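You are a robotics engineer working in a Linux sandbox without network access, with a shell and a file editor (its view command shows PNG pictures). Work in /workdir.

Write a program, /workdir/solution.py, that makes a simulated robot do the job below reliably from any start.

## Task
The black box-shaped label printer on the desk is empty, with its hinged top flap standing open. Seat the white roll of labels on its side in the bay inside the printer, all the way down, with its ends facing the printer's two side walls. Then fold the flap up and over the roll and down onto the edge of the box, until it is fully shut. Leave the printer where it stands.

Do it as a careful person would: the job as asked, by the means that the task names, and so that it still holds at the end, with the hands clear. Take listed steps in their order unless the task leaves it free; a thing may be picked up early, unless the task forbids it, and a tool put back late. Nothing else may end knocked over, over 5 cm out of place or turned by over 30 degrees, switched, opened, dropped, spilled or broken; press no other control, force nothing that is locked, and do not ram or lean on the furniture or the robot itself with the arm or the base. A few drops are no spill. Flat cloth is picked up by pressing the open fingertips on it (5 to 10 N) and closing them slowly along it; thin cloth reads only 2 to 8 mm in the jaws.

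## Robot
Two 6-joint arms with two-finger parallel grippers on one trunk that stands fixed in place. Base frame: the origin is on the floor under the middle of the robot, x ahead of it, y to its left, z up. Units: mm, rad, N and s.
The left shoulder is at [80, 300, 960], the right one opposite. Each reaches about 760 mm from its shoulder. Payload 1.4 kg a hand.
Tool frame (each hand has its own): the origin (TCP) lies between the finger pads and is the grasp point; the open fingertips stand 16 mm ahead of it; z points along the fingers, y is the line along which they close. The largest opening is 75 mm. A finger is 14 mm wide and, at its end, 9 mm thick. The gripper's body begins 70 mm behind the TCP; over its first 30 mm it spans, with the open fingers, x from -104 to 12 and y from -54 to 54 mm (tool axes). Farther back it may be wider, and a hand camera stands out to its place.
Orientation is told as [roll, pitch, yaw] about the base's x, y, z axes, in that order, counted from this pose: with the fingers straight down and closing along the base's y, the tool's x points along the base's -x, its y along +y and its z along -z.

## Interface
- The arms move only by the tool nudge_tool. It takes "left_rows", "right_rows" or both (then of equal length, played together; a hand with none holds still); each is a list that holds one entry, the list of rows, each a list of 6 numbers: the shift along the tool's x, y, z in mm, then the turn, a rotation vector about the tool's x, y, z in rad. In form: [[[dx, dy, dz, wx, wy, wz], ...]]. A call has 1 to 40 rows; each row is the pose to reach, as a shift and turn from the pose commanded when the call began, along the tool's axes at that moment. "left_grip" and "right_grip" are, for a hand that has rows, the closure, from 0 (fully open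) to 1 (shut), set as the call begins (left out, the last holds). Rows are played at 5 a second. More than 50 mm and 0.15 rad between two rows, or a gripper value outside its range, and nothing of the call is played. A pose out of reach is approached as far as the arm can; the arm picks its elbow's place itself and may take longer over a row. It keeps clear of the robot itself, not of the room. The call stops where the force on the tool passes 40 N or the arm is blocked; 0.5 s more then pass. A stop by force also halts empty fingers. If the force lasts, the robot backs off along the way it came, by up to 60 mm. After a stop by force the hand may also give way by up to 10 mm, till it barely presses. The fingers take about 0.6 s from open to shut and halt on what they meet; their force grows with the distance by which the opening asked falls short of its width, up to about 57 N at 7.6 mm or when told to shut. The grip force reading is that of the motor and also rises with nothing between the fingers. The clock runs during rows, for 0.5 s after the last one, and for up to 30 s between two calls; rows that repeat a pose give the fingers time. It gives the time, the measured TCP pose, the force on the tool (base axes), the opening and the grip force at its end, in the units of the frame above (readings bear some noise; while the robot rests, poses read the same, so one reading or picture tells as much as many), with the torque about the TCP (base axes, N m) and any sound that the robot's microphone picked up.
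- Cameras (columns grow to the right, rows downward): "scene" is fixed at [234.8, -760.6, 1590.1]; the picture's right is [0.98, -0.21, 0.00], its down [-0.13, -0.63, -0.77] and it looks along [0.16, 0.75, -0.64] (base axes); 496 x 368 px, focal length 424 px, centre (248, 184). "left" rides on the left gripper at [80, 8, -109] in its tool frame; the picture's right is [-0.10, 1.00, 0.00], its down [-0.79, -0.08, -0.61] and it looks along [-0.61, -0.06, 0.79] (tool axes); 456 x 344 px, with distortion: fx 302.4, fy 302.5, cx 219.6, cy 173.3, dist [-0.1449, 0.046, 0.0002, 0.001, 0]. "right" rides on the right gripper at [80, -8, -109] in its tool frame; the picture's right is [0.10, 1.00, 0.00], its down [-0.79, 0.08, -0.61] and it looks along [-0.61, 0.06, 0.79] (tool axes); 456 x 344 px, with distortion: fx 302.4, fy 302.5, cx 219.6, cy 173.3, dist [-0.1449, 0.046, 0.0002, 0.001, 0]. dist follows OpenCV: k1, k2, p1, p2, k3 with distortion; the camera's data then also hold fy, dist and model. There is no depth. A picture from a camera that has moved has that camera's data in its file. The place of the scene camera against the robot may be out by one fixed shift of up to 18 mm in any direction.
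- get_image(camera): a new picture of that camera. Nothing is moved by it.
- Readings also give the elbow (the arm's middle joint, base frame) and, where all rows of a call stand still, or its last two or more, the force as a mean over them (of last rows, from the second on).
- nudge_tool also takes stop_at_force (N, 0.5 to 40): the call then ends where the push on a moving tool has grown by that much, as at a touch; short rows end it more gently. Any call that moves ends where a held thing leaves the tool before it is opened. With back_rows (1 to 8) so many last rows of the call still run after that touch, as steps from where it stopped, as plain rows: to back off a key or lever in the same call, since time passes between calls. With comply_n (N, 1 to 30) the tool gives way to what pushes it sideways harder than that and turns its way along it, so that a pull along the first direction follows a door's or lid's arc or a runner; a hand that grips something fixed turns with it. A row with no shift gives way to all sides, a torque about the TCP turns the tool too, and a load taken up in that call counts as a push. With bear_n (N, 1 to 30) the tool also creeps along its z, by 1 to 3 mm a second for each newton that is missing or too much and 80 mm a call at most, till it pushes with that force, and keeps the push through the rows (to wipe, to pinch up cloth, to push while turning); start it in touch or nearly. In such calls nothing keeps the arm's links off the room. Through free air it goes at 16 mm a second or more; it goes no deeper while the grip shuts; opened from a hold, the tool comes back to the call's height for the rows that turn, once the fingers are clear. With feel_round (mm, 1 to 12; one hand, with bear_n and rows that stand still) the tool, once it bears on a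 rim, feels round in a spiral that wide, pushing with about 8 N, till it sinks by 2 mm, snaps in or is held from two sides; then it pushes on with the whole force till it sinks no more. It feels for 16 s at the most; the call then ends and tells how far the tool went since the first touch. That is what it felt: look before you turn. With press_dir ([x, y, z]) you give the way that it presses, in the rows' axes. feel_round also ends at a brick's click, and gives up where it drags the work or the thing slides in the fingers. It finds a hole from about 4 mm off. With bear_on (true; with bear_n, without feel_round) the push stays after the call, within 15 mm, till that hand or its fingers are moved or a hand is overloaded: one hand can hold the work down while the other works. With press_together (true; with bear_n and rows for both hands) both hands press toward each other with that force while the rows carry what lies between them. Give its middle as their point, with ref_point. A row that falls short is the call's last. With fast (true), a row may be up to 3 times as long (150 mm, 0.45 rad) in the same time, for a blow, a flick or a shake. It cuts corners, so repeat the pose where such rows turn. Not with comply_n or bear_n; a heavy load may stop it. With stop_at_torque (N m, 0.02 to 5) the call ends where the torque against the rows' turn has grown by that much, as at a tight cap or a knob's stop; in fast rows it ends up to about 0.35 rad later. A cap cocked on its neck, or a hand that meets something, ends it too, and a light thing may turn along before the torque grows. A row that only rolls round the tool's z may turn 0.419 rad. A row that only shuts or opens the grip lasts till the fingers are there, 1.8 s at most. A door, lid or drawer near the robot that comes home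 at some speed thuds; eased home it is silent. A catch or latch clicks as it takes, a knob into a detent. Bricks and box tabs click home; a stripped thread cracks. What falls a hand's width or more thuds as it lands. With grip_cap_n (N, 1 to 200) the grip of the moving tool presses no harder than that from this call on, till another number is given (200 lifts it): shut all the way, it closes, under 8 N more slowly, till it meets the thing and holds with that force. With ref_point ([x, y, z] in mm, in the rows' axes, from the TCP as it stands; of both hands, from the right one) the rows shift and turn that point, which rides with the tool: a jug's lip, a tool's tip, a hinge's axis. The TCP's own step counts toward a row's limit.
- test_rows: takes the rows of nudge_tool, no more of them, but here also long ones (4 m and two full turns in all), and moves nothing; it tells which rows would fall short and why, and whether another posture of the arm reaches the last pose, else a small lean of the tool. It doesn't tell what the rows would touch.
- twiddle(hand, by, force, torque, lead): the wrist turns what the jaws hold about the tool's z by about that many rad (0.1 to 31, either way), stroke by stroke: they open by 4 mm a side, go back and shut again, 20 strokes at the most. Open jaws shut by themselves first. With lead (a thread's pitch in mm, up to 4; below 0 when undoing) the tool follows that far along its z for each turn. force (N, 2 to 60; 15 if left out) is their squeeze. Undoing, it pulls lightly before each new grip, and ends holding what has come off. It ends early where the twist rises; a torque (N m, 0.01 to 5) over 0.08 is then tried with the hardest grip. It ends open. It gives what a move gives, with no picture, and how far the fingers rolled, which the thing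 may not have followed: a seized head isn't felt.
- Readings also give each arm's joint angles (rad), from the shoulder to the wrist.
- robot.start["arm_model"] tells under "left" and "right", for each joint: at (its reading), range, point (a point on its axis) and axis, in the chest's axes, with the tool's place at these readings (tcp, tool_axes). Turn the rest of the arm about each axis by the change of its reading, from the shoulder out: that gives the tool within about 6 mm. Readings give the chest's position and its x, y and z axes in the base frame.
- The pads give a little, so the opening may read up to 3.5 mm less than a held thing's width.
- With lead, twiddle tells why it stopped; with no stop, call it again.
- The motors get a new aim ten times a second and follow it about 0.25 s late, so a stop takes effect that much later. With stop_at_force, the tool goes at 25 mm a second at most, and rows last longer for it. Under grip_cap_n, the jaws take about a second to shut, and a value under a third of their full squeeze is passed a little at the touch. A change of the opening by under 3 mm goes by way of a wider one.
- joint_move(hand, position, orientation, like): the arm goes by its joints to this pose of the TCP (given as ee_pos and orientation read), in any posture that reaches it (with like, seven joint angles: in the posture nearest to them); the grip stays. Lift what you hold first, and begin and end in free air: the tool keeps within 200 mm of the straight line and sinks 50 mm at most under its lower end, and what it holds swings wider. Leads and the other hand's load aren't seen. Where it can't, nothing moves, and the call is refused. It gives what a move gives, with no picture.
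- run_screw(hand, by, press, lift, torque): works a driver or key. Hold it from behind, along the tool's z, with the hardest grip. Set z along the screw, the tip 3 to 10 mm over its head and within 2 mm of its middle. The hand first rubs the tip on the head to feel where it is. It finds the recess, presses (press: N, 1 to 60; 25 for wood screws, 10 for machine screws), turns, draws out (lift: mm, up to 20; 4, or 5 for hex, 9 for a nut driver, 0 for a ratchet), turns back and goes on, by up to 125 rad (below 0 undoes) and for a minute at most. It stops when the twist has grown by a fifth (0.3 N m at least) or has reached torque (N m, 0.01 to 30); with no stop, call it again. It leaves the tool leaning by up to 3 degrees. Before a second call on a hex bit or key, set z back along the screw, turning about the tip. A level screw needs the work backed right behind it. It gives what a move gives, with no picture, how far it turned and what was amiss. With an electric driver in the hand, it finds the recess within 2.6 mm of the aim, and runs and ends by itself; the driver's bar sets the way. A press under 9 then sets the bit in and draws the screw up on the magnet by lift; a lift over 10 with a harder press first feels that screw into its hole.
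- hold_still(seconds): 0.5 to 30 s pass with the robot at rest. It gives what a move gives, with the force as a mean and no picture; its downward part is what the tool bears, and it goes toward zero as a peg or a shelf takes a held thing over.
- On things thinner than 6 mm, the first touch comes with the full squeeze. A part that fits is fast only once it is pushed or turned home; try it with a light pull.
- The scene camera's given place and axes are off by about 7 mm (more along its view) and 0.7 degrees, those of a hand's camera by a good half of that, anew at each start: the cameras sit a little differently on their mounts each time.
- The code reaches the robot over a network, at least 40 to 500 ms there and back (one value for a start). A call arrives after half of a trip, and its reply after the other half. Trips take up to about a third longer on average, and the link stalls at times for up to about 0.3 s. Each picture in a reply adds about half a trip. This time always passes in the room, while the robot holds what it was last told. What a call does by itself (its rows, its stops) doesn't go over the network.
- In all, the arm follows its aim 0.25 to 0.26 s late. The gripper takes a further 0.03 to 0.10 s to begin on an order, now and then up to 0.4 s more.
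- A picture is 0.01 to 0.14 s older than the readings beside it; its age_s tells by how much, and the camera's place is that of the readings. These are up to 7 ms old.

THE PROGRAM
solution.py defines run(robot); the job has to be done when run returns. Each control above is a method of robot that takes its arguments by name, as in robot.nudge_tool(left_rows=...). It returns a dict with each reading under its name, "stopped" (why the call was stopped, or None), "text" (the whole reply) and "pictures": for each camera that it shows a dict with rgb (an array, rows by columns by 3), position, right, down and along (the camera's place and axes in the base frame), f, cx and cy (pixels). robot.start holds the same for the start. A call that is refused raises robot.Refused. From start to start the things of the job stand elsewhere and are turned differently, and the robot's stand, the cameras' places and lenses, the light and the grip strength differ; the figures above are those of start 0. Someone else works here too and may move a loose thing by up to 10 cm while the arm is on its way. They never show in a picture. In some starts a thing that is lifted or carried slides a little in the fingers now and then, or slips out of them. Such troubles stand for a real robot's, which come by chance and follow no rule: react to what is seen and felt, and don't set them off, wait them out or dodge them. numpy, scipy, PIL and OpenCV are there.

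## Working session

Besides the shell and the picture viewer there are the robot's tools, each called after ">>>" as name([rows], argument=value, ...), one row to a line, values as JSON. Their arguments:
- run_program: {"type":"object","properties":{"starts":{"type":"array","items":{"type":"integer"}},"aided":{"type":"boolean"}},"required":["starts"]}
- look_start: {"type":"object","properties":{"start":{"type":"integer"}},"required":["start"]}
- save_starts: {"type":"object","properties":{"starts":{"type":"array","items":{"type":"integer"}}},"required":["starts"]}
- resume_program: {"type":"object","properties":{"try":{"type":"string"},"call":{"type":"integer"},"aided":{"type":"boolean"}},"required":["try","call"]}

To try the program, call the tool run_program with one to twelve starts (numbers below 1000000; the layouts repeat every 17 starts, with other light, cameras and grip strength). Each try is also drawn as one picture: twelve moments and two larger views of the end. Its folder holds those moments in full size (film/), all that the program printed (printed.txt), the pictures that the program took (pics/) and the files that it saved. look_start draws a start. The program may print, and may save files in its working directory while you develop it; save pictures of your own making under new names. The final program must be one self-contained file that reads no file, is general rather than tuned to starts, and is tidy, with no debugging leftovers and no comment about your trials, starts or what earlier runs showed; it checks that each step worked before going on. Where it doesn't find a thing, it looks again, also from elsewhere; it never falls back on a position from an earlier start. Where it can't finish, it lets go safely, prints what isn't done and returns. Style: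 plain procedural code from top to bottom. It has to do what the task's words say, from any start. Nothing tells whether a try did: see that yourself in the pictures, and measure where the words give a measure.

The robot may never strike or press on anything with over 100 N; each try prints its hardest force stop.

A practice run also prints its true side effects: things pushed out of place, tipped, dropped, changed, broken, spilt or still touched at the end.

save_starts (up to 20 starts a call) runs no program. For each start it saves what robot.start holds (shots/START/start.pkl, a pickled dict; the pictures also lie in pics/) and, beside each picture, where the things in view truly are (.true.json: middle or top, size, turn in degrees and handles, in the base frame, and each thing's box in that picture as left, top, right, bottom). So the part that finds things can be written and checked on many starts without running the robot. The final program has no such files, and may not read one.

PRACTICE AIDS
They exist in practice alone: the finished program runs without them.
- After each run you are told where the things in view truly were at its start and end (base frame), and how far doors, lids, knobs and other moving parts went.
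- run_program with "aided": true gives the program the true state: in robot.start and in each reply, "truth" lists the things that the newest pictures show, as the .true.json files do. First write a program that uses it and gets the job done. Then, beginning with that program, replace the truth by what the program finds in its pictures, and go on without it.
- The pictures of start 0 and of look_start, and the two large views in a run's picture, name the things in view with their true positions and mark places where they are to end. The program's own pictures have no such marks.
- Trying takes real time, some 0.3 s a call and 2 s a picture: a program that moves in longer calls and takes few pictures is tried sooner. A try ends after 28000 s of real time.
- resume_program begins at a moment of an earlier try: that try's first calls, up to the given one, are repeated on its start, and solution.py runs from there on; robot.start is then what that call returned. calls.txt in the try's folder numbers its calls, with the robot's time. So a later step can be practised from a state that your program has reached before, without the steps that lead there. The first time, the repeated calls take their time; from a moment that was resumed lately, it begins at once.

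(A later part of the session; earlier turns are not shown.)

```bash
cd /workdir/dev; cat p3_cam.py p4_models.py
```

```text
# ---------------------------------------------------------------- pictures and edge fitting

def make_view(picture):
    """A picture with its camera pose, brightness and tint (green against red and blue)."""
    axes = np.array([picture["right"], picture["down"], picture["along"]]).T
    rgb = np.asarray(picture["rgb"], np.float32)
    soft = np.log(cv2.GaussianBlur(rgb, (0, 0), 1.2) + 8)
    return SimpleNamespace(
        pose=frame(picture["position"], Rotation.from_matrix(axes).as_rotvec()),
        focal=np.array([picture["f"], picture.get("fy", picture["f"])]),
        centre=np.array([picture["cx"], picture["cy"]]),
        dist=np.array(picture.get("dist", np.zeros(5)), float),
        rgb=rgb, grey=cv2.GaussianBlur(rgb.mean(2), (0, 0), 0.6),
        tint=soft[..., 1] - (soft[..., 0] + soft[..., 2]) / 2,
        clear=np.ones(rgb.shape[:2], np.float32))


def pixels(view, points):
    """Pixels of points given in the camera's frame."""
    flat = points[..., :2] / np.maximum(points[..., 2:], 1.0)
    radius2 = np.minimum((flat ** 2).sum(-1, keepdims=True), 1.6)
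    k1, k2, p1, p2, k3 = view.dist
    skew = np.array([p2, p1])
    gain = 1 + radius2 * (k1 + radius2 * (k2 + radius2 * k3)) + 2 * (flat @ skew)[..., None]
    return np.clip((flat * gain + radius2 * skew) * view.focal + view.centre, -5000, 5000)


def sample(image, uv):
    """The image's values at pixels uv, 0 outside of it."""
    flat = uv.reshape(-1, 2).astype(np.float32)
    padded = np.concatenate([flat, np.zeros((1024 - len(flat) % 1024, 2), np.float32)])
    values = cv2.remap(image, padded.reshape(-1, 1024, 2), None, cv2.INTER_LINEAR)
    return values.ravel()[:len(flat)].reshape(uv.shape[:-1])


def paint(view, polygons, grow):
    """Mask that is 0 within grow pixels of the polygons and 1 elsewhere."""
    mask = np.ones_like(view.clear)
    for polygon in polygons:
        corners = np.round(polygon).astype(np.int32)
        cv2.fillPoly(mask, [corners], 0)
        cv2.polylines(mask, [corners], True, 0, 2 * grow + 1)
    return mask


def outline(view, pose, corners):
    """The corners of a convex body that form its outline, clockwise in the picture."""
    points = apply(pose, corners)
    flat = points[:, :2] / np.maximum(points[:, 2:], 1.0)
    return corners[cv2.convexHull(flat.astype(np.float32), returnPoints=False)[:, 0]]


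def chain(corners, sign, closed=True):
    """Segments (start, end, sign); sign 1: brighter to the right of the way in the picture, 0: either."""
    corners = np.asarray(corners, float)
    ends = np.roll(corners, -1, 0)
    rows = np.column_stack([corners, ends, np.full(len(corners), sign)])
    return rows if closed else rows[:-1]


def spread(segments, spacing):
    """Points along the segments as rows (point, direction, sign)."""
    along = segments[:, 3:6] - segments[:, :3]
    counts = np.ceil(np.linalg.norm(along, axis=1) / spacing - 0.01).astype(int).clip(1)
    index = np.repeat(np.arange(len(segments)), counts)
    part = np.concatenate([(np.arange(count) + 0.5) / count for count in counts])
    points = segments[index, :3] + part[:, None] * along[index]
    return np.column_stack([points, unit(along[index]), segments[index, 6]])


def in_picture(view, pose, edges):
    """Pixels of the edge points, their normals to the right, and which of them are in clear view."""
    points = apply(pose, edges[:, :3])
    uv = pixels(view, points)
    way = unit(pixels(view, apply(pose, edges[:, :3] + 0.1 * edges[:, 3:6])) - uv)
    inside = np.all((uv > 3) & (uv < np.array(view.grey.shape[::-1]) - 4), axis=1)
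    return uv, way[:, ::-1] * [-1, 1], inside & (points[:, 2] > 20) & (sample(view.clear, uv) > 0.9)


def seek_edges(view, uv, normal, sign, reach, tint_gain):
    """Offset along each normal to the likeliest edge within reach, and its strength from 0 to 1."""
    steps = np.arange(-reach - 1.5, reach + 1.6, 0.5)
    lines = uv[:, None] + steps[:, None] * normal[:, None]
    lines = lines + np.array([-1.5, 0, 1.5])[:, None, None, None] * (normal[:, ::-1] * [1, -1])[:, None]
    lines = np.clip(lines, 0, np.array(view.grey.shape[::-1]) - 1)
    grey = sample(view.grey, lines).mean(0)
    slope = grey[:, 4:] - grey[:, :-4]
    slope = np.where(sign[:, None] == 0, np.abs(slope), sign[:, None] * slope)
    level = (grey[:, 4:] + grey[:, :-4]) / 2
    if tint_gain:
        tint = sample(view.tint, lines).mean(0)
        lit = np.clip(level / 40 - 2, 0, 1)
        slope = slope + tint_gain * lit * np.clip(tint[:, 4:] - tint[:, :-4], -0.01, 0.01)
    before, peak, after = slope[:, :-2], slope[:, 1:-1], slope[:, 2:]
    strength = np.maximum(peak, 0) ** 2
    strength = strength / (strength + (2.5 + 0.02 * level[:, 1:-1]) ** 2) * (peak >= before) * (peak > after)
    merit = strength * (1 + np.maximum(peak, 0) / 60) * np.exp(-(steps[3:-3] / reach) ** 2)
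    at = np.arange(len(uv)), merit.argmax(1)
    fine = 0.25 * (after[at] - before[at]) / np.maximum(2 * peak[at] - before[at] - after[at], 1e-6)
    return steps[3:-3][at[1]] + np.clip(fine, -0.5, 0.5), strength[at]


def fit_edges(view, edges_of, place, count, reaches, tint_gain=0):
    """Fit a model to the picture. place(x) is its pose in the camera, x being count standard deviations.

    The result holds x, the pose, the number of edge points in view and the share that met an edge."""
    x = np.zeros(count)
    for reach in (*reaches, None):
        pose = place(x)
        edges = edges_of(view, pose)
        uv, normal, seen = in_picture(view, pose, edges)
        if seen.sum() < 12:
            return SimpleNamespace(x=x, pose=pose, seen=0, share=0.0, score=0.0)
        edges, uv, normal = edges[seen], uv[seen], normal[seen]
        offset, strength = seek_edges(view, uv, normal, edges[:, 6], reach or 2, tint_gain)
        if reach is None:
            break
        moved = [pixels(view, apply(place(x + step), edges[:, :3])) for step in 1e-3 * np.eye(count)]
        jacobian = 1e3 * ((np.array(moved) - uv) * normal).sum(2).T
        step = np.zeros(count)
        for width in (0.8, 0.5, 0.4, 0.35):
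            miss = (offset - jacobian @ step) / (0.4 + width * reach)
            weighted = jacobian.T * strength / (1 + miss ** 2) ** 2 / (1 + 0.3 * reach) ** 2
            step = np.linalg.solve(weighted @ jacobian + np.eye(count), weighted @ offset - x)
        x = x + step
    met = strength * np.exp(-(offset / 1.3) ** 2)
    return SimpleNamespace(x=x, pose=pose, seen=len(met), share=met.mean(), score=met.sum())


# ---------------------------------------------------------------- edge models

def lid_frame(angle):
    return frame(HINGE, angle * Y)


def lid_corners(angle):
    return apply(lid_frame(angle), [[x, y, z] for x, z in LID_PROFILE for y in (-LID_HALF, LID_HALF)])


def box_corners():
    side = BOX_HALF - BOX_CORNER
    back, front = BOX_BACK - BOX_CORNER, BOX_FRONT + BOX_CORNER
    ring = np.array([[x + BOX_CORNER * np.cos(angle), y + BOX_CORNER * np.sin(angle), 0]
                     for k, (x, y) in enumerate([(back, side), (front, side), (front, -side), (back, -side)])
                     for angle in (k + np.linspace(0, 1, 4)) * np.pi / 2])
    return np.vstack([ring + BOX_TOP * Z, 0.977 * ring + 3 * Z])


def circle(x, radius, count):
    angles = np.linspace(0, 2 * np.pi, count, endpoint=False)
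    return np.column_stack([np.full(count, x), radius * np.cos(angles), radius * np.sin(angles)])


def top_face(x0, x1, y0, y1, z):
    return chain([[x0, y0, z], [x0, y1, z], [x1, y1, z], [x1, y0, z]], 1)


BOX = box_corners()
ROLL = np.vstack([circle(-ROLL_HALF, ROLL_RADIUS, 48), circle(ROLL_HALF, ROLL_RADIUS, 48)])
DECK_EDGES = spread(np.vstack([
    top_face(-68, -62.8, -52.4, 52.4, 77.4),
    chain([[-110.4, -56.6, 72], [-114.4, -56.6, 72], [-114.4, 56.6, 72], [-110.4, 56.6, 72]], 0, False)]), 4)
BAY_EDGES = spread(np.vstack([
    top_face(-44, 44, 53.1, 58.9, GUIDE_TOP), top_face(-44, 44, -58.9, -53.1, GUIDE_TOP),
    top_face(37.7, 42.2, -53, 53, 35.7)[::2], top_face(-42.2, -37.7, -53, 53, 35.7)[::2]]), 4)


def beside(view, pose, edges, rim):
    """The edge points that the body with this outline doesn't cover in the picture."""
    mask = paint(view, [pixels(view, apply(pose, rim))], 2)
    return edges[sample(mask, pixels(view, apply(pose, edges[:, :3]))) > 0.5]


def shows_from_bay(eye, points):
    """Which points inside the printer (its frame) the eye sees over the walls and the guides."""
    def crossing(height):
        return np.abs(points + (eye - points) * ((height - points[:, 2]) / (eye[2] - points[:, 2]))[:, None])
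    over_walls = (points[:, 2] > BOX_TOP) | np.all(crossing(BOX_TOP)[:, :2] < [58, 69], axis=1)
    return over_walls & ((points[:, 2] > GUIDE_TOP - 1) | (crossing(GUIDE_TOP)[:, 1] < 52))


def printer_outline(view, pose, lid_angle=LID_OPEN):
    box, lid = outline(view, pose, BOX), outline(view, pose, lid_corners(lid_angle))
    return np.vstack([beside(view, pose, spread(chain(box, -1), 4), lid),
                      beside(view, pose, spread(chain(lid, -1), 6), box)])


def printer_edges(view, pose, lid_angle=LID_OPEN):
    inner = np.vstack([DECK_EDGES, BAY_EDGES[shows_from_bay(inv(pose)[:3, 3], BAY_EDGES[:, :3])]])
    inner = beside(view, pose, inner, outline(view, pose, lid_corners(lid_angle)))
    return np.vstack([printer_outline(view, pose, lid_angle), inner])


def roll_outline(view, pose):
    return spread(chain(outline(view, pose, ROLL), 0), 4.6)


def roll_edges(view, pose):
    """The roll's outline and, where an end shows, that end's near rim and its core."""
    eye = inv(pose)[:3, 3]
    edges = roll_outline(view, pose)
    if abs(eye[0]) < ROLL_HALF + 0.12 * np.linalg.norm(eye):
        return edges
    end = np.sign(eye[0])
    rim = spread(chain(circle(end * ROLL_HALF, ROLL_RADIUS, 48), 0), 5)
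    core = spread(chain(circle(end * ROLL_HALF, CORE_RADIUS, 18), end), 5)
    return np.vstack([edges, rim[rim[:, 1:3] @ eye[1:] > ROLL_RADIUS ** 2], core])


def finger_edges(hand, width):
    finger = FINGER + width / 2 * Y
    side = 1 if hand == "left" else -1
    slide = np.array([[6.3, width / 2 - 5, -63.4], [6.6, width / 2 - 31, -63.6]]) * [1, side, 1]
    return spread(np.vstack([chain(finger, -1, False), chain(finger * [1, -1, 1], 1, False),
                             chain(slide, side, False)]), 2.5)


def mask_fingers(view, mount, width):
    finger = np.vstack([[-60, 0, -64], FINGER, [8, 26, -68], [0, 26, -100]]) + width / 2 * Y
    body = np.array([[7, -62, -62], [7, 62, -62], [7, 62, -90], [7, -62, -90]])
    shapes = [finger, finger * [1, -1, 1], body]
    view.clear = paint(view, [pixels(view, apply(inv(mount), shape)) for shape in shapes], 4)


# ---------------------------------------------------------------- finding things in a picture

def scan(view, cue, outline_of, poses, count):
    """The best places on the desk for an outline with the cue high inside; poses give the turns to try."""
    to_camera = inv(view.pose)
    shifts = np.array([[x, y, 0] for x in range(-45, 50, 10) for y in range(-45, 50, 10)], float)
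    size = np.array(cue.shape[::-1])
    found = []
    for block in [(x, y, 0) for x in range(300, 801, 100) for y in range(-600, 601, 100)]:
        middle = apply(to_camera, np.add(block, (DESK + 40) * Z))
        if middle[2] < 60 or np.any(np.abs(pixels(view, middle) - size / 2) > size / 2 + 60):
            continue
        gap = 7 * view.focal[0] / middle[2]
        for pose in poses:
            pose = frame(block) @ pose
            edges = outline_of(view, to_camera @ pose)
            if len(edges) < 20:
                continue
            kept = edges[::1 + len(edges) // 50]
            normal = in_picture(view, to_camera @ pose, kept)[1]
            uv = pixels(view, apply(to_camera, apply(pose, kept[:, :3]) + shifts[:, None]))
            inner, outer = uv + gap * normal, uv - gap * normal
            clear = sample(view.clear, inner) * sample(view.clear, outer)
            scores = ((sample(cue, inner) - sample(cue, outer)) * clear).sum(1) / (clear.sum(1) + 0.3 * len(kept))
            found.append((scores.max(), frame(shifts[scores.argmax()]) @ pose))
    best = []
    for _, pose in sorted(found, key=lambda entry: -entry[0]):
        if len(best) < count and all(np.linalg.norm(pose[:3, 3] - other[:3, 3]) > 25
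                                     or abs(pose[:3, 0] @ other[:3, 0]) < 0.9 for other in best):
            best.append(pose)
    return best


def placing(view, pose, shift, turn):
    """place(x) for a thing that may lie shift and turn away on the desk; the camera may be off as well."""
    def place(x):
        camera = view.pivot @ frame(view.doubt[0] * x[:3], view.doubt[1] * x[3:6]) @ inv(view.pivot) @ view.pose
        moved = frame(pose[:3, 3] + shift * np.append(x[6:8], 0), turn * x[8] * Z) @ frame(turn=turn_of(pose))
        return inv(camera) @ moved
    return place


def reaches_for(view, pose, millimetres):
    """Shrinking search ranges, in pixels, for a thing that may be that far from its expected place."""
    first = millimetres * view.focal[0] / np.linalg.norm(pose[:3, 3] - view.pose[:3, 3])
    return [reach for reach in (32, 24, 17, 12, 8, 6, 4) if reach <= max(first, 6)] + [3, 2, 2]


def fit_printer(view, pose, doubt=12, lid_angle=LID_OPEN):
    found = fit_edges(view, lambda *where: printer_edges(*where, lid_angle),
                      placing(view, pose, doubt, doubt / 100), 9, reaches_for(view, pose, doubt))
    found.world = view.pose @ found.pose
    found.good = found.share > 0.5 and found.score > 60
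    return found


def find_printer(view):
    light = np.percentile(view.grey, 85)
    dark = cv2.GaussianBlur(np.clip((0.6 - view.grey / light) / 0.25, 0, 1).astype(np.float32), (0, 0), 1.5)
    turns = [frame(DESK * Z, yaw * Z) for yaw in np.linspace(-0.6, 0.6, 7)]
    fits = [fit_printer(view, pose) for pose in scan(view, dark, printer_outline, turns, 6)]
    return max((fit for fit in fits if fit.good), key=lambda fit: fit.score, default=None)


def paper_cue(view):
    """1 where the picture is as white as paper, 0 on the pinkish desk and on dark things."""
    light = view.grey > 0.55 * np.percentile(view.grey, 90)
    counts, bins = np.histogram(view.tint[light], 200, (-0.3, 0.3))
    desk = bins[np.argmax(np.convolve(counts, [1, 2, 1], "same"))] + 0.0015
    white = np.clip((view.tint - desk - 0.004) / 0.011, 0, 1) * (view.tint < desk + 0.06)
    return cv2.GaussianBlur((white * (view.grey > 0.4 * np.percentile(view.grey, 90))).astype(np.float32), (0, 0), 1.5)


def fit_roll(view, pose, doubt=12):
    found = fit_edges(view, roll_edges, placing(view, pose, doubt, doubt / 50), 9,
                      reaches_for(view, pose, doubt), 500)
    found.world = view.pose @ found.pose
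    found.white, found.shown = roll_cover(view, found.pose)
    found.good = found.share > 0.55 and found.white > 0.6 and found.shown > 0.45
    return found


def roll_cover(view, pose):
    """How white the picture is within the roll's outline, and the share of the roll that is in view."""
    uv = pixels(view, apply(pose, np.vstack([ROLL[::4] * [along, 0.75, 0.75] for along in (0.15, 0.5, 0.85)])))
    clear = sample(view.clear, uv)
    return (sample(paper_cue(view), uv) * clear).sum() / (clear.sum() + 1), clear.mean()


def find_roll(view):
    turns = [frame((DESK + ROLL_RADIUS) * Z, yaw * Z) for yaw in np.arange(10) * np.pi / 10]
    turns.append(frame((DESK + ROLL_HALF) * Z, np.pi / 2 * Y))
    fits = [fit_roll(view, pose) for pose in scan(view, paper_cue(view), roll_outline, turns, 8)]
    return max((fit for fit in fits if fit.good), key=lambda fit: fit.share * fit.white, default=None)
```

```bash
cd /workdir/dev; cat p5_look.py p6_roll.py p9_run.py trace.py build.sh
```

```text
# ---------------------------------------------------------------- looking

def look_scene(job):
    view = make_view(job.robot.get_image(camera="scene")["pictures"]["scene"])
    view.pose = job.scene_fix @ view.pose
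    view.pivot, view.doubt = view.pose, (6, 0.012)
    for arm in job.arms:
        mask_arm(job, view, arm)
    trace(job, "look", None, view=view)
    return view


def mask_arm(job, view, arm):
    centres, radii = arm_balls(arm, joints_now(job, arm)[None])
    points = apply(inv(view.pose), centres[0])
    for uv, depth, radius in zip(pixels(view, points), points[:, 2], radii):
        if depth > 50:
            cv2.circle(view.clear, (int(uv[0]), int(uv[1])), int((radius + 8) * view.focal[0] / depth), 0, -1)


def look(job, arm):
    """A picture from the hand, with the camera's corrected pose and the fingers masked."""
    view = make_view(job.robot.get_image(camera=arm.name)["pictures"][arm.name])
    view.pivot = tool_pose(job, arm)
    view.pose = view.pivot @ arm.mount
    view.doubt = (3, 0.012) if arm.sightings else (5, 0.05)
    mask_fingers(view, arm.mount, job.reply[arm.name + "_grip_width"])
    trace(job, "look", arm, view=view)
    return view


def calibrate_mount(job, arm):
    """Find how the camera sits on the hand from the outline of the open fingers."""
    view = make_view(job.robot.get_image(camera=arm.name)["pictures"][arm.name])
    given = inv(read_pose(job.reply, arm.name)) @ view.pose
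    edges = finger_edges(arm.name, 75.0)
    found = fit_edges(view, lambda *_: edges, lambda x: inv(frame(4 * x[:3]) @ given @ frame(turn=0.006 * x[3:])),
                      6, (24, 20, 14, 10, 6, 4, 3, 2))
    if found.share > max(arm.mount_share, 0.4):
        arm.mount, arm.mount_share = inv(found.pose), found.share
    trace(job, "mount", arm, share=found.share, x=found.x)
    return arm.mount_share > 0.75


def calibrate_joints(job):
    """Fit the joints' offsets and the printer's place to all that the hands have seen of the printer."""
    def errors(x):
        printer = frame([*x[:2], DESK], x[2] * Z)
        parts = [(x[:3] - job.printer_guess) / job.printer_doubt, x[3:] / np.tile(OFFSET_SPREAD, 2)]
        for arm, offsets in zip(job.arms, x[3:].reshape(2, 7)):
            for joints, seen in arm.sightings:
                parts.append(pose_errors((printer @ seen)[None], forward(arm, joints + offsets)[0])[0] / 2)
        return np.concatenate(parts)
    x = least_squares(errors, np.append(job.printer_guess, np.zeros(14)), loss="soft_l1", x_scale="jac").x
    job.printer = frame([*x[:2], DESK], x[2] * Z)
    for arm, offsets in zip(job.arms, x[3:].reshape(2, 7)):
        arm.offsets = offsets
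    trace(job, "calibrate", None, printer=x[:3], left=np.degrees(x[3:10]), right=np.degrees(x[10:]))


def look_at(job, arm, point, distance, heading=None):
    """Bring the hand to where its camera has the point in clear view, and take a picture."""
    shoulder = apply(arm.chest, arm.points[0])
    if heading is None:
        heading = np.arctan2(*(point - shoulder)[1::-1])
    options, costs = [], []
    for turn in (0, -0.3, 0.3, -0.6, 0.6):
        for lean in (0, 0.15, 0.3, 0.45, 0.6, 0.8):
            for scale in (1, 0.85, 1.2):
                hand = frame(turn=(heading + turn) * Z) @ frame(turn=-lean * Y) @ DOWNWARD
                seen = apply(hand @ arm.mount, scale * distance * unit(np.array([0, -0.2, 1])))
                if (point - seen)[2] > DESK + 135:
                    options.append([frame(point - seen) @ hand])
                    costs.append(abs(turn) + lean + 2 * abs(scale - 1))
    best = choose(job, arm, options, costs, 35) if options else None
    if best is None or not travel(job, arm, options[best][0]):
        return None
    return look(job, arm)


def sight_printer(job, arm, view):
    """Find the printer in a hand's picture and use that to calibrate the arm."""
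    if view is None:
        return False
    found = fit_printer(view, job.printer, 30) if job.printer is not None else None
    if found is None or found.share < 0.65 or not found.good:
        found = find_printer(view)
    trace(job, "printer", arm, fit=found)
    if found is None:
        return False
    if job.printer is None or np.linalg.norm(found.world[:2, 3] - job.printer[:2, 3]) > 70:
        job.printer_guess = np.append(found.world[:2, 3], yaw_of(found.world))
        job.printer_doubt = np.array([25, 25, 0.1])
        for each in job.arms:
            each.sightings = []
    arm.sightings.append((joints_now(job, arm), inv(arm.mount @ found.pose)))
    calibrate_joints(job)
    return True


def locate_printer(job):
    """Find the printer, and calibrate both arms and the scene camera against it."""
    left, right = job.arms
    in_scene = find_printer(look_scene(job))
    if in_scene:
        job.printer_guess = np.append(in_scene.world[:2, 3], yaw_of(in_scene.world))
        job.printer_doubt = np.array([14, 14, 0.01])
        job.printer = frame([*job.printer_guess[:2], DESK], job.printer_guess[2] * Z)
    else:
        for y in (300, 120, -60):
            if travel(job, left, frame([300, y, 1060], -0.3 * Y) @ DOWNWARD) and sight_printer(job, left, look(job, left)):
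                break
    if job.printer is None:
        return False
    for arm in (left, right):
        for distance, side in ((300, 0), (340, -40), (270, 40)):
            if len(arm.sightings) < 2:
                point = apply(job.printer, [-20 + side, side, 55])
                sight_printer(job, arm, look_at(job, arm, point, distance))
        travel(job, arm, rest_pose(arm))
    if in_scene:
        job.scene_fix = job.printer @ inv(in_scene.world)
    return bool(left.sightings)


def upright(pose):
    return abs(pose[2, 0]) > 0.7


def on_desk(pose):
    """The pose nearest to a sighting in which the roll can rest on the desk."""
    if upright(pose):
        return frame([*pose[:2, 3], DESK + ROLL_HALF], np.pi / 2 * Y)
    return frame([*pose[:2, 3], DESK + ROLL_RADIUS], yaw_of(pose) * Z)


def locate_roll(job):
    """Look for the roll on the desk: with the scene camera, then with each hand from several places."""
    last, job.roll = job.roll, None
    found = find_roll(look_scene(job))
    places = [] if last is None else [last[:2, 3]]
    for x, y in places + [(480, -150), (480, -350), (640, -150), (640, -350), (450, 0), (480, 350), (640, 350)]:
        if found:
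            break
        arm = job.arms[int(y < job.printer[1, 3])]
        travel(job, job.arms[arm.side > 0], rest_pose(job.arms[arm.side > 0]))
        view = look_at(job, arm, np.array([x, y, DESK + ROLL_RADIUS]), 340)
        found = view and find_roll(view)
    trace(job, "roll", None, fit=found)
    job.roll = on_desk(found.world) if found else None
    return bool(found)


# ---------------------------------------------------------------- handling the roll

def hand_on(roll, flip, lean, held=GRIP):
    """The tool's pose on the roll: flip turns the hand end for end, lean tips it about the roll's axis."""
    return roll @ frame(turn=lean * X) @ frame(turn=flip * np.pi * Z) @ DOWNWARD @ inv(held)


def raised(pose, height):
    return frame(height * Z) @ pose


def backed(pose, distance):
    return pose @ frame(-distance * Z)


def plan_grip(job, arm, roll, tilts=(0,)):
    """The best (flip, lean, held) for taking the roll with this hand, or None."""
    grips = [(flip, lean, frame(GRIP[:3, 3], tilt * Y))
             for flip in (0, 1) for lean in np.linspace(-0.4, 0.4, 11) for tilt in tilts]
    options = [[backed(hand_on(roll, *grip), distance) for distance in (0, 62)] for grip in grips]
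    costs = [abs(lean) + 1.5 * abs(held[0, 2]) for _, lean, held in grips]
    best = choose(job, arm, options, costs, 6, ("roll", "desk"))
    return None if best is None else grips[best]


def see_roll(job, arm, doubt):
    """Where the hand's camera sees the roll now, its x kept the way of job.roll's; None if it doesn't."""
    view = look(job, arm)
    found = fit_roll(view, job.roll, doubt)
    if not found.good or found.share < 0.7:
        again = find_roll(view)
        found = again if again and (not found.good or again.share > found.share) else found
    trace(job, "roll", arm, fit=found)
    if not found.good:
        return None
    return found.world @ frame(turn=np.pi * Z * (found.world[:3, 0] @ job.roll[:3, 0] < 0))


def see_held(job, arm, view):
    """Measure how the roll sits in the fingers. False if it isn't there."""
    fits = []
    for tilt in (0, -0.25, 0.25):
        def place(x):
            return inv(arm.mount) @ arm.held @ frame([8, 1, 6] * x[:3], [0, tilt + 0.12 * x[3], 0.03 * x[4]])
        fits.append(fit_edges(view, roll_edges, place, 5, (24, 17, 12, 8, 6, 4, 3, 2, 2), 500))
        if fits[-1].share > 0.7:
            break
    found = max(fits, key=lambda fit: fit.share)
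    trace(job, "held", arm, fit=found, held=arm.mount @ found.pose)
    if found.share > 0.45:
        arm.held = arm.mount @ found.pose
    return found.share > 0.45


def gripping(job, arm):
    return 62 < job.reply[arm.name + "_grip_width"] < 73.5


def pick_up(job, arm, grip):
    """Take the roll off the desk, steering by the hand's camera. False, with the hand clear, if that failed."""
    above = [backed(hand_on(job.roll, grip[0], grip[1] * gain, grip[2]), distance)
             for distance, gain in ((110, 1), (90, 1), (75, 1), (62, 1))]
    start = choose(job, arm, [[pose] for pose in above], range(4), 6, ("roll",))
    if start is None or not travel(job, arm, above[start]):
        return False
    doubt, lined_up = 30, False
    for _ in range(7):
        seen = see_roll(job, arm, doubt)
        if seen is None:
            job.roll_known = False
            return False
        moved = np.linalg.norm(seen[:3, 3] - job.roll[:3, 3])
        turned = np.arccos(min(seen[:3, 0] @ job.roll[:3, 0], 1))
        job.roll, doubt = on_desk(seen), 10
        if moved > 35 or turned > 0.3:
            return False
        goal = hand_on(frame(seen[:3, 3], yaw_of(seen) * Z), *grip)
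        off = inv(goal) @ tool_pose(job, arm)
        lined_up = abs(off[1, 3]) < 1.5 and abs(off[0, 3]) < 4 and off[2, 3] > -70 and moved < 8
        if lined_up or not settle(job, arm, backed(goal, 56), 1.2):
            break
    if not lined_up:
        return False
    for distance in (28, 0):
        move(job, arm, backed(goal, distance), 12)
    settle(job, arm, goal, 2.5)
    arm.held = grip[2]
    if see_held(job, arm, look(job, arm)) and np.all(np.abs(arm.held[:3, 3] - GRIP[:3, 3]) < [12, 8, 6]):
        set_grip(job, arm, 1.0)
        if gripping(job, arm):
            move(job, arm, raised(tool_pose(job, arm), 25), 10)
        if gripping(job, arm) and see_held(job, arm, look(job, arm)):
            return True
    let_go(job, arm)
    return False


def let_go(job, arm, distance=65):
    """Open the fingers and draw them back along their length."""
    set_grip(job, arm, 0.0)
    arm.held, job.roll_known = None, False
    start = tool_pose(job, arm)
    for part in (0.4, 1):
        move(job, arm, backed(start, part * distance), 12)


def set_down(job, arm, spot, flip, lean):
    """Carry the held roll low over the desk, lay it on the spot and let go."""
    if travel(job, arm, raised(hand_on(spot, flip, lean, arm.held), 25), 20, 12) and gripping(job, arm):
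        see_held(job, arm, look(job, arm))
        settle(job, arm, raised(hand_on(spot, flip, lean, arm.held), 12), 2)
        move(job, arm, raised(hand_on(spot, flip, lean, arm.held), -3), 5)
    job.roll = on_desk(tool_pose(job, arm) @ arm.held)
    let_go(job, arm)


def plan_handover(job, arm):
    """A spot beside the printer where this hand can lay the roll and the left one can take it."""
    left = job.arms[0]
    spots = [job.printer @ frame([x, y, ROLL_RADIUS], yaw * Z) for x in (-95, -65, -35) for y in (-150, -180, -210)
             for yaw in np.arange(12) * np.pi / 12]
    grips = [(flip, lean) for flip in (0, 1) for lean in np.linspace(-0.4, 0.4, 9)]
    costs = []
    for hand, held, top in ((arm, arm.held if arm.held is not None else GRIP, 65), (left, GRIP, 90)):
        poses = [[backed(hand_on(spot, *grip, held), distance) for distance in (0, top)] for spot in spots for grip in grips]
        room = solve_joints(hand, poses)[1].reshape(len(spots), len(grips), 2).min(2)
        costs.append(np.where(room > 0.08, np.abs(grips)[:, 1] + 2 * np.maximum(0.25 - room, 0), np.inf))
    total = costs[0].min(1) + 1.5 * costs[1].min(1)
    for index in np.argsort(total)[:np.isfinite(total).sum()]:
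        mine, theirs = (grips[cost[index].argmin()] for cost in costs)
        gaps = [clearance(job, hand, solve_joints(hand, hand_on(spots[index], *grip))[0], ("desk", "arm", "roll"))[0]
                for hand, grip in ((arm, mine), (left, theirs))]
        if min(gaps) > 18:
            return (spots[index], *mine)
    return None


def in_bay(printer, height):
    return printer @ frame(height * Z, np.pi / 2 * Z)


def see_bay(job, arm):
    """One picture that tells where the printer is and how the roll sits in the fingers."""
    view = look(job, arm)
    if not gripping(job, arm) or not see_held(job, arm, view):
        return None
    pose = inv(arm.mount) @ arm.held
    view.clear *= paint(view, [pixels(view, apply(pose, outline(view, pose, ROLL)))], 3)
    view.doubt = (3, 0.008)
    found = fit_printer(view, job.printer, 8)
    trace(job, "bay", arm, fit=found, rel=inv(found.world) @ view.pivot @ arm.held)
    return found.world if found.share > 0.4 and found.score > 30 else None


def seat_roll(job, arm):
    """Line the held roll up over the bay, lower it between the guides and let go."""
    heights = (130, 104, 80, 54)
    plans = [(flip, np.array([top + extra, top, (top + low) / 2, low]))
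             for flip in (0, 1) for low in np.arange(0, 0.3, 0.04) for top in low + np.arange(0, 0.15, 0.04)
             for extra in (0, 0.08)]
    options = [[hand_on(in_bay(job.printer, height), flip, -lean, arm.held) for height, lean in zip(heights, leans)]
               for flip, leans in plans]
    best = choose(job, arm, options, [2 * leans[3] + leans[0] for _, leans in plans], 2, ("box",))
    if best is None:
        return False
    flip, leans = plans[best]
    trace(job, "plan", arm, flip=flip, leans=leans)

    def over(printer, height):
        return hand_on(in_bay(printer, height), flip, -np.interp(height, heights[::-1], leans[::-1]), arm.held)

    if not travel(job, arm, over(job.printer, heights[0]), 22, 14):
        return False
    for height in (130, 106, 103, 103, 103):
        printer = see_bay(job, arm)
        if printer is None:
            return False
        off = inv(in_bay(printer, 0)) @ tool_pose(job, arm) @ arm.held
        if abs(off[0, 3]) < 0.8 and abs(off[1, 3]) < 2.5 and off[2, 3] < 107 and np.abs(off[1:3, 0]).max() < 0.02:
            break
        settle(job, arm, over(printer, height), 0.6)
    for height in (90, 76, 64, 54):
        move(job, arm, over(printer, height), 7)
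        see_bay(job, arm)
    let_go(job, arm, 75)
    look(job, arm)
    return True


def load_roll(job):
    left, right = job.arms
    for _ in range(10):
        if not job.roll_known and not locate_roll(job):
            return False
        job.roll_known = True
        grip = plan_grip(job, left, job.roll)
        if grip:
            travel(job, right, rest_pose(right))
            if pick_up(job, left, grip) and seat_roll(job, left):
                return True
            continue
        travel(job, left, rest_pose(left))
        grip = plan_grip(job, right, job.roll, (0, -0.15, 0.15, -0.3, 0.3, -0.45))
        if grip is None:
            return False
        if pick_up(job, right, grip):
            plan = plan_handover(job, right)
            trace(job, "handover", right, spot=plan[0], flip=plan[1], lean=plan[2])
            set_down(job, right, *plan)
            travel(job, right, rest_pose(right))
    return False


def run(robot):
    job = SimpleNamespace(robot=robot, reply=robot.start, printer=None, lid=LID_OPEN, roll=None, roll_known=False,
                          scene_fix=np.eye(4), arms=[make_arm(robot.start, hand) for hand in ("left", "right")])
    for arm in job.arms:
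        move(job, arm, raised(tool_pose(job, arm), 60))
        travel(job, arm, rest_pose(arm))
        calibrate_mount(job, arm)
    print(locate_printer(job))
    print(load_roll(job))


import pickle as _pk
_LOG=[]; _TR={}
def _fmt(v):
    if isinstance(v,SimpleNamespace):
        s=f"[sh {v.share:.2f} n {v.seen}"+(f" wh {v.white:.2f} shown {v.shown:.2f}" if hasattr(v,'white') else '')
        return s+(' '+_fmt(v.world) if hasattr(v,'world') else '')+']'
    if isinstance(v,np.ndarray) and v.shape==(4,4):
        return '('+' '.join(f'{a:.1f}' for a in v[:3,3])+f' yaw {np.degrees(yaw_of(v)):.1f} up {np.degrees(np.arcsin(np.clip(v[2,0],-1,1))):.1f})'
    if isinstance(v,np.ndarray): return '['+' '.join(f'{a:.2f}' for a in v.ravel())+']'
    if isinstance(v,float): return f'{v:.2f}'
    return str(v)
def trace(job,tag,arm=None,**kw):
    r=job.reply; t=f"{r.get('time_s',0):6.1f} #{_TR.get('n',0)} {tag} {arm.name[0] if arm else '-'}"
    if tag=='look':
        v=kw['view']; T={a['name']:a for a in _TR.get('truth') or []}
        _LOG.append(dict(n=_TR.get('n'),hand=arm.name if arm else 'scene',view={k:(x.astype(np.uint8) if k in('rgb','clear') else x) for k,x in vars(v).items() if k not in('grey','tint')},truth=T,printer=job.printer,roll=job.roll,held=arm.held if arm else None,mount=arm.mount if arm else None,reply={k:x for k,x in r.items() if k not in('pictures','text','truth')}))
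        s=f'{t} pic{len(_LOG)-1}'
        if 'label roll' in T: s+=f" TRUE roll {T['label roll']['centre']} {T['label roll'].get('yaw')} {T['label roll'].get('tilt')}"
        if 'label printer' in T: s+=f" prn {T['label printer']['centre']} {T['label printer'].get('yaw')}"
        if 'label printer lid' in T: s+=f" lid {T['label printer lid']['now']}"
        print(s,file=_OUT); return
    if tag=='play':
        h=arm.name; extra=[l for l in r['text'].split('\n') if not l.startswith(('left_','right_','chest','time_s','left joints','right joints'))]
        print(t,_fmt(tool_pose(job,arm)),'F',r.get(h+'_mean force',r[h+'_wrist_force']),'w',r[h+'_grip_width'],'lag',np.round(1000*(arm.aim-joints_now(job,arm)))[[0,1,3,4,5,6]].astype(int).tolist(),r['stopped'] or '',*extra,file=_OUT); return
    print(t,*[f'{k}={_fmt(v)}' for k,v in kw.items()],file=_OUT)
class _Rob:
    def __init__(s,r): s.r=r; s.start=r.start; s.Refused=r.Refused
    def __getattr__(s,k):
        def f(*a,**kw):
            o=getattr(s.r,k)(*a,**kw); _TR['n']=_TR.get('n',0)+1; _TR['truth']=o.get('truth'); return o
        return f
_run=run
def run(robot):
    global _OUT
    _OUT=open('trace.txt','w')
    try: _run(_Rob(robot))
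    finally:
        _OUT.close(); _pk.dump(_LOG,open('log.pkl','wb'))
cd /workdir/dev; cat p1_geom.py p0_const.py p2_kin.py p3_cam.py p4_models.py p5_look.py p6_roll.py $(ls p7*.py 2>/dev/null) ${1:-p9_run.py} trace.py > ../solution.py; python3 -m py_compile ../solution.py
```

```bash
cd /workdir/runs/006_start3; ls; ls film pics | head -60; cut -c1-220 trace.txt | sed -n 40,140p; sed -n 50,64p calls.txt | cut -c1-400
```

```text
calls.txt
film
film.png
log.pkl
pics
printed.txt
solution.py
trace.txt
film:
00_0s.png
01_17s.png
02_31s.png
03_43s.png
04_68s.png
05_86s.png
06_104s.png
07_125s.png
08_143s.png
09_159s.png
10_190s.png
11_217s.png

pics:
000_left.json
000_left.png
000_right.json
000_right.png
000_scene.json
000_scene.png
003_left.json
003_left.png
007_right.json
007_right.png
008_scene.json
008_scene.png
010_left.json
010_left.png
013_left.json
013_left.png
017_right.json
017_right.png
019_right.json
019_right.png
022_scene.json
022_scene.png
027_right.json
027_right.png
033_right.json
033_right.png
037_right.json
037_right.png
040_right.json
040_right.png
044_right.json
044_right.png
053_scene.json
053_scene.png
058_left.json
058_left.png
060_left.json
060_left.png
064_left.json
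064_left.png
068_left.json
068_left.png
075_left.json
075_left.png
079_left.json
  49.5 #29 play r (546.7 -185.6 783.4 yaw -60.8 up 0.1) F [-3.7, -1.7, 0.9] w 75.2 lag [-4, 10, 4, -7, -1, 0] 
  49.5 #30 look r pic8 TRUE roll [546.0, -181.0, 785.0] -61.0 0 prn [508.0, 80.0, 787.0] -90.0 lid 100.0
  49.5 #30 held r fit=[sh 0.85 n 96] held=(-4.6 -0.4 2.5 yaw -0.0 up -0.0)
  52.0 #31 play r (547.0 -185.2 783.3 yaw -60.7 up 0.2) F [1.11, 0.95, 1.87] w 68.6 lag [-4, 10, 3, -6, -1, 2] 
  53.8 #32 play r (542.7 -186.8 796.4 yaw -60.7 up -0.2) F [3.0, 1.8, -4.2] w 68.6 lag [-1, -29, -23, 12, 2, 5] 
  53.8 #33 look r pic9 TRUE roll [542.0, -182.0, 797.0] -61.0 1 prn [508.0, 80.0, 787.0] -90.0 lid 100.0
  53.8 #33 held r fit=[sh 0.84 n 88] held=(-4.6 0.1 2.1 yaw 0.2 up -0.5)
  53.8 #33 handover r spot=(437.2 -99.8 785.0 yaw 30.4 up 0.0) flip=0 lean=0.00
  61.5 #34 play r (474.3 -131.3 807.3 yaw -118.3 up -1.0) F [6.8, 3.7, -3.7] w 68.6 lag [4, -26, -10, 11, 4, 8] 
  64.4 #35 play r (437.1 -101.2 813.8 yaw -149.5 up -1.2) F [4.1, 1.8, -3.2] w 68.6 lag [5, -30, -1, 6, 5, 8] 
  64.4 #36 look r pic10 TRUE roll [444.0, -101.0, 814.0] -150.0 1 prn [508.0, 80.0, 787.0] -90.0 lid 100.0
  64.4 #36 held r fit=[sh 0.82 n 88] held=(-4.6 0.1 2.2 yaw -0.2 up 0.0)
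  66.1 #37 play r (433.1 -101.9 801.8 yaw -149.9 up -0.5) F [0.8, 0.2, -1.5] w 68.6 lag [1, 9, -17, 17, 2, 3] 
  68.1 #38 play r (432.4 -102.2 784.2 yaw -149.6 up 0.5) F [-6.0, -3.1, -2.0] w 68.6 lag [1, 5, -8, 5, -5, -1] 
  71.1 #39 play r (432.8 -101.8 784.2 yaw -149.6 up 0.3) F [-0.27, -0.13, 0.17] w 75.2 lag [0, 5, -8, 7, -7, -3] 
  72.9 #40 play r (434.7 -99.9 813.8 yaw -149.5 up 0.2) F [0.0, -0.5, -2.2] w 75.2 lag [0, -23, 5, -4, -4, -3] 
  74.7 #41 play r (432.7 -102.2 848.9 yaw -149.6 up 0.2) F [0.7, -0.3, -1.5] w 75.2 lag [2, -19, -3, 1, -1, -1] 
  78.0 #42 play r (259.8 -342.4 964.0 yaw -180.0 up -6.2) F [2.8, 0.8, 0.0] w 75.2 lag [6, -13, 1, 10, -4, 7] 
  78.0 #43 look - pic11 TRUE roll [437.0, -96.0, 785.0] -150.0 9 prn [508.0, 80.0, 787.0] -90.0 lid 100.0
  78.0 #43 roll - fit=[sh 0.83 n 133 wh 0.73 shown 1.00 (432.1 -92.6 782.0 yaw 30.0 up -0.1)]
  81.5 #44 play r (259.7 -339.8 963.7 yaw 179.5 up -5.4) F [-2.4, -0.5, -2.1] w 75.2 lag [10, 5, -13, 11, -5, 7] 
  86.1 #45 play l (376.3 53.8 907.8 yaw 78.9 up -3.4) F [-4.7, 4.9, -1.6] w 75.2 lag [3, 10, -12, 6, -2, -6] 
  88.8 #46 play l (434.2 -84.6 884.3 yaw 29.8 up -0.1) F [-5.2, 7.0, -0.8] w 75.2 lag [4, 13, -11, 8, -3, -3] 
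  88.8 #47 look l pic12 TRUE roll [437.0, -96.0, 785.0] -150.0 9 prn [508.0, 80.0, 787.0] -90.0 lid 100.0
  88.8 #47 roll l fit=[sh 0.80 n 131 wh 0.97 shown 1.00 (434.1 -101.1 790.6 yaw 29.8 up 0.1)]
  91.0 #48 play l (436.8 -95.1 851.1 yaw 29.8 up 0.1) F [0.9, -0.9, 0.9] w 75.2 lag [4, 2, 15, -11, 2, 6] 
  91.0 #49 look l pic13 TRUE roll [437.0, -96.0, 785.0] -150.0 9 prn [508.0, 80.0, 787.0] -90.0 lid 100.0
  91.0 #49 roll l fit=[sh 0.79 n 131 wh 0.95 shown 1.00 (433.0 -102.1 791.4 yaw 29.8 up 0.3)]
  93.2 #50 play l (436.0 -95.4 822.5 yaw 29.8 up 0.0) F [3.5, -3.5, 0.8] w 75.2 lag [5, -18, 16, -9, 0, 9] 
  95.0 #51 play l (436.4 -97.9 795.3 yaw 30.3 up -0.0) F [0.6, -0.2, 2.1] w 75.2 lag [6, 8, 10, -10, 0, 3] 
  95.0 #52 look l pic14 TRUE roll [437.0, -96.0, 785.0] -150.0 9 prn [508.0, 80.0, 787.0] -90.0 lid 100.0
  95.0 #52 held l fit=[sh 0.75 n 98] held=(-7.4 1.9 3.4 yaw 0.3 up -1.2)
  97.4 #53 play l (437.3 -98.8 795.1 yaw 30.3 up 0.0) F [3.01, -3.11, 1.86] w 68.8 lag [6, 15, -4, 6, 0, 3] 
  99.2 #54 play l (433.0 -94.2 809.8 yaw 30.2 up -0.2) F [-3.2, 4.2, -2.6] w 68.8 lag [6, -1, -21, 3, -1, 3] 
  99.2 #55 look l pic15 TRUE roll [432.0, -91.0, 799.0] -150.0 8 prn [508.0, 80.0, 787.0] -90.0 lid 100.0
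  99.2 #55 held l fit=[sh 0.79 n 92] held=(-7.6 0.1 3.7 yaw 0.5 up -0.7)
  99.2 #55 plan l flip=0 leans=[0.04 0.04 0.02 0.00]
 102.4 #56 play l (339.8 -100.6 904.3 yaw 30.8 up -0.8) F [-4.1, 7.7, -1.7] w 0.0 lag [-90, -82, 59, 31, 12, 621] stopped in row 9 (left hand): the held thing left the tool; the commanded pose is now the measured one sto
 103.7 #57 play r (260.0 -340.7 968.2 yaw 179.9 up -6.7) F [2.4, 0.6, 0.3] w 75.2 lag [8, -3, -10, 11, -5, 2] 
 108.3 #58 play l (364.1 -69.4 895.1 yaw 131.7 up -6.5) F [-4.0, 4.4, -0.5] w 0.0 lag [-1, 6, -5, 2, -3, 10] 
 112.1 #59 play l (418.6 -88.7 894.9 yaw -150.5 up 0.1) F [0.9, -1.0, -0.4] w 0.0 lag [-4, -12, 33, -17, -2, 9] 
 112.1 #60 look l pic16 TRUE roll [406.0, -109.0, 785.0] -150.0 16 prn [508.0, 80.0, 787.0] -90.0 lid 100.0
 112.1 #60 roll l fit=[sh 0.73 n 57 wh 0.98 shown 0.83 (407.2 -112.5 785.0 yaw 30.1 up 0.1)]
 115.6 #61 play l (397.4 -102.8 840.4 yaw -149.7 up -0.1) F [6.7, -5.2, 1.1] w 0.0 lag [4, -16, -4, 3, 3, 9] 
 116.8 #62 play l (398.0 -107.3 847.0 yaw -149.8 up -0.0) F [-6.9, 7.9, -0.8] w 0.0 lag [2, 9, -10, 5, -5, 5] 
 118.0 #63 play l (399.1 -106.2 844.0 yaw -150.1 up -0.0) F [-2.4, 0.8, 1.2] w 0.0 lag [-1, 0, 19, -11, -6, 2] 
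 118.0 #64 look l pic17 TRUE roll [404.0, -106.0, 785.0] -150.0 10 prn [508.0, 80.0, 787.0] -90.0 lid 100.0
 118.0 #64 roll l fit=[sh 0.72 n 118 wh 0.91 shown 0.91 (401.2 -112.8 788.1 yaw 30.8 up 0.2)]
 119.6 #65 play l (391.3 -105.8 841.9 yaw -149.3 up 0.1) F [2.2, -2.3, -0.7] w 0.0 lag [4, -34, 20, -13, 2, 12] 
 120.8 #66 play l (392.7 -107.4 849.5 yaw -148.9 up -0.1) F [8.4, -7.3, -0.3] w 0.0 lag [5, -28, 17, -10, 2, 5] 
 122.0 #67 play l (390.4 -106.7 848.2 yaw -149.6 up -0.2) F [2.3, -2.6, 1.2] w 0.0 lag [1, 0, 0, -4, -2, 0] 
 123.2 #68 play l (393.0 -108.4 848.9 yaw -149.2 up 0.3) F [-4.4, 3.7, -0.8] w 0.0 lag [-1, 5, -4, -2, -2, 8] 
 123.2 #69 look l pic18 TRUE roll [404.0, -105.0, 785.0] -150.0 9 prn [508.0, 80.0, 787.0] -90.0 lid 100.0
 123.2 #69 roll l fit=[sh 0.73 n 117 wh 0.91 shown 0.88 (402.0 -111.3 787.8 yaw 31.0 up 0.1)]
 124.9 #70 play l (391.1 -103.6 845.0 yaw -148.9 up -0.1) F [0.4, -0.8, 1.3] w 0.0 lag [-2, 6, 2, 1, 0, 7] 
 126.2 #71 play l (394.3 -107.6 847.1 yaw -149.1 up -0.2) F [-9.1, 9.4, -1.8] w 0.0 lag [-4, 1, -1, -3, -8, 6] 
 127.4 #72 play l (392.4 -104.0 845.1 yaw -148.9 up 0.3) F [-0.6, -1.2, -0.8] w 0.0 lag [-1, -24, 8, 3, -5, 7] 
 128.6 #73 play l (393.4 -107.3 848.1 yaw -149.1 up 0.1) F [-3.4, 4.2, -2.1] w 0.0 lag [2, -27, 4, -5, 4, 6] 
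 128.6 #74 look l pic19 TRUE roll [404.0, -105.0, 785.0] -150.0 9 prn [508.0, 80.0, 787.0] -90.0 lid 100.0
 128.6 #74 roll l fit=[sh 0.74 n 118 wh 0.91 shown 0.90 (401.1 -112.5 788.0 yaw 30.8 up 0.2)]
 131.0 #75 play l (398.3 -117.0 841.0 yaw -149.2 up -0.1) F [-1.0, 1.0, 6.2] w 0.0 lag [0, 30, 25, -2, 14, 5] 
 133.2 #76 play l (418.4 -151.1 836.6 yaw -149.3 up 0.2) F [-1.1, 0.4, 11.4] w 0.0 lag [-4, 80, 47, 107, 62, -12] 
 135.7 #77 play l (423.8 -162.9 840.4 yaw -149.2 up 0.8) F [0.2, 0.0, 0.4] w 0.0 lag [-12, 110, 85, 241, 129, -46] stopped in row 6 (left hand): the arm was blocked (hand on something outside); the commanded pose is now 
 135.7 #78 look l pic20 TRUE roll [421.0, -134.0, 784.0] -150.0 63 prn [508.0, 80.0, 787.0] -90.0 lid 100.0
 135.7 #78 held l fit=[sh 0.18 n 63] held=(-6.7 0.2 1.7 yaw 1.1 up 16.0)
 138.4 #79 play l (430.1 -169.6 859.5 yaw -149.3 up 0.1) F [-0.27, 0.45, 3.57] w 74.9 lag [-2, 21, 17, 13, 0, 0]  stops so far: 1
 140.2 #80 play l (418.2 -148.2 858.8 yaw -149.1 up 0.2) F [5.7, -5.4, 0.4] w 74.6 lag [-2, -25, 21, -25, -15, 1]  stops so far: 1
 142.4 #81 play l (412.4 -141.2 911.6 yaw -149.7 up -0.3) F [5.0, -6.1, 0.3] w 74.6 lag [-5, -31, 21, -39, -29, 11]  stops so far: 1
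 142.4 #82 look - pic21 TRUE roll [410.0, -115.0, 785.0] -150.0 27 prn [508.0, 80.0, 787.0] -90.0 lid 100.0
 142.4 #82 roll - fit=[sh 0.80 n 125 wh 0.73 shown 1.00 (404.5 -111.5 781.5 yaw 30.3 up 0.1)]
 145.9 #83 play r (260.0 -339.1 961.0 yaw -180.0 up -4.4) F [-2.7, -0.2, -1.1] w 75.2 lag [9, 3, -14, 12, -7, 8]  stops so far: 1
 150.5 #84 play l (390.8 -88.5 882.4 yaw 108.8 up -14.0) F [-7.9, 10.0, -2.9] w 74.6 lag [-2, -7, 12, -38, -17, -1]  stops so far: 1
 154.5 #85 play l (404.0 -103.8 879.3 yaw 30.9 up -0.8) F [-7.8, 11.2, -2.2] w 74.6 lag [0, -18, 29, -52, -9, 0]  stops so far: 1
 154.5 #86 look l pic22 TRUE roll [410.0, -115.0, 785.0] -150.0 27 prn [508.0, 80.0, 787.0] -90.0 lid 100.0
 154.5 #86 roll l fit=[sh 0.76 n 131 wh 0.96 shown 1.00 (406.2 -120.1 791.1 yaw 30.6 up 0.0)]
 156.6 #87 play l (409.7 -113.9 852.8 yaw 30.9 up 0.3) F [-7.3, 10.5, -0.7] w 74.6 lag [1, -4, 9, -41, -13, 4]  stops so far: 1
 157.8 #88 play l (406.6 -113.0 848.1 yaw 30.2 up 0.0) F [0.7, 0.6, 0.2] w 74.6 lag [0, 4, -19, -19, -22, 0]  stops so far: 1
 159.0 #89 play l (407.4 -112.3 848.4 yaw 30.6 up -0.2) F [2.6, -4.4, 0.7] w 74.6 lag [-4, 12, -44, -7, -19, 7]  stops so far: 1
 160.2 #90 play l (409.5 -113.4 852.7 yaw 30.8 up 0.2) F [-5.6, 7.9, 0.5] w 74.6 lag [-3, -5, -4, -30, -15, 2]  stops so far: 1
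 160.2 #91 look l pic23 TRUE roll [410.0, -115.0, 785.0] -150.0 27 prn [508.0, 80.0, 787.0] -90.0 lid 100.0
 160.2 #91 roll l fit=[sh 0.79 n 131 wh 0.94 shown 1.00 (406.3 -120.1 791.6 yaw 30.7 up 0.1)]
 162.5 #92 play l (409.2 -115.0 820.8 yaw 30.3 up -0.2) F [4.4, -6.8, 0.0] w 74.6 lag [-2, -28, -1, -32, -19, 0]  stops so far: 1
 164.3 #93 play l (410.8 -117.7 800.8 yaw 30.8 up 0.1) F [-3.7, 4.6, 0.8] w 74.6 lag [-1, 16, -27, -19, -12, 5]  stops so far: 1
 165.5 #94 play l (409.3 -118.0 794.3 yaw 30.3 up -0.0) F [-4.6, 6.7, 0.3] w 74.6 lag [1, 13, -33, -14, -13, 0]  stops so far: 1
 165.5 #95 look l pic24 TRUE roll [409.0, -114.0, 785.0] -150.0 27 prn [508.0, 80.0, 787.0] -90.0 lid 100.0
 165.5 #95 held l fit=[sh 0.69 n 96] held=(-6.2 0.7 1.8 yaw -0.3 up -0.6)
 168.0 #96 play l (409.6 -118.6 794.2 yaw 30.2 up 0.1) F [-1.9, 2.96, 0.39] w 68.7 lag [1, 13, -33, -10, -13, 1]  stops so far: 1
 169.8 #97 play l (408.3 -116.8 820.5 yaw 30.1 up -0.1) F [-1.7, 3.0, -1.1] w 68.7 lag [1, -18, -10, -37, -11, 2]  stops so far: 1
 169.8 #98 look l pic25 TRUE roll [408.0, -113.0, 810.0] -150.0 28 prn [508.0, 80.0, 787.0] -90.0 lid 100.0
 169.8 #98 held l fit=[sh 0.77 n 90] held=(-6.6 0.1 1.9 yaw -0.3 up -0.6)
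 169.8 #98 plan l flip=0 leans=[0.04 0.04 0.02 0.00]
 175.1 #99 play l (376.3 -51.2 870.5 yaw 82.2 up -1.6) F [3.0, -3.6, -3.3] w 68.7 lag [-9, -60, 28, -39, -9, 4]  stops so far: 1
 179.5 #100 play l (388.6 -4.7 892.0 yaw 148.2 up -3.3) F [5.8, -5.4, -1.3] w 68.7 lag [-13, -46, 22, -28, -24, 2]  stops so far: 1
 183.9 #101 play l (428.9 27.0 911.0 yaw -145.7 up -3.2) F [8.4, -5.9, -1.1] w 68.7 lag [-7, -44, 25, -41, -37, 5]  stops so far: 1
 188.3 #102 play l (531.0 77.3 885.4 yaw -89.7 up -2.2) F [-12.2, 3.8, -4.6] w 68.7 lag [-1, -31, 42, -53, -40, 3]  stops so far: 1
 189.4 #103 play l (536.6 76.8 877.9 yaw -89.7 up -2.2) F [-7.8, 2.4, -3.0] w 68.7 lag [-6, -26, 37, -51, -40, -2]  stops so far: 1
 189.4 #104 look l pic26 TRUE roll [539.0, 85.0, 876.0] 90.0 33 prn [508.0, 80.0, 787.0] -90.0 lid 100.0
 189.4 #104 held l fit=[sh 0.78 n 89] held=(-6.1 0.1 1.2 yaw -0.6 up -0.8)
 189.4 #104 bay l fit=[sh 0.69 n 181 (532.5 76.9 750.6 yaw 0.7 up -0.5)] rel=(3.1 6.4 126.4 yaw -89.8 up -1.1)
 191.1 #105 play l (535.3 70.3 883.3 yaw -89.8 up -1.1) F [-5.9, 3.3, -3.5] w 68.7 lag [-1, -57, 104, -89, -49, 6]  stops so far: 1
 192.3 #106 play l (531.9 71.0 883.6 yaw -89.8 up -1.2) F [4.4, -1.1, -3.5] w 68.7 lag [-3, -81, 81, -84, -49, 6]  stops so far: 1
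50 93.2 s nudge_tool
51 95.0 s nudge_tool
52 95.3 s get_image
53 97.4 s nudge_tool
54 99.2 s nudge_tool
55 99.5 s get_image
56 102.4 s nudge_tool
57 103.7 s nudge_tool
58 108.3 s nudge_tool
59 112.1 s nudge_tool
60 112.3 s get_image
61 115.6 s nudge_tool
62 116.8 s nudge_tool
63 118.0 s nudge_tool
64 118.2 s get_image
```

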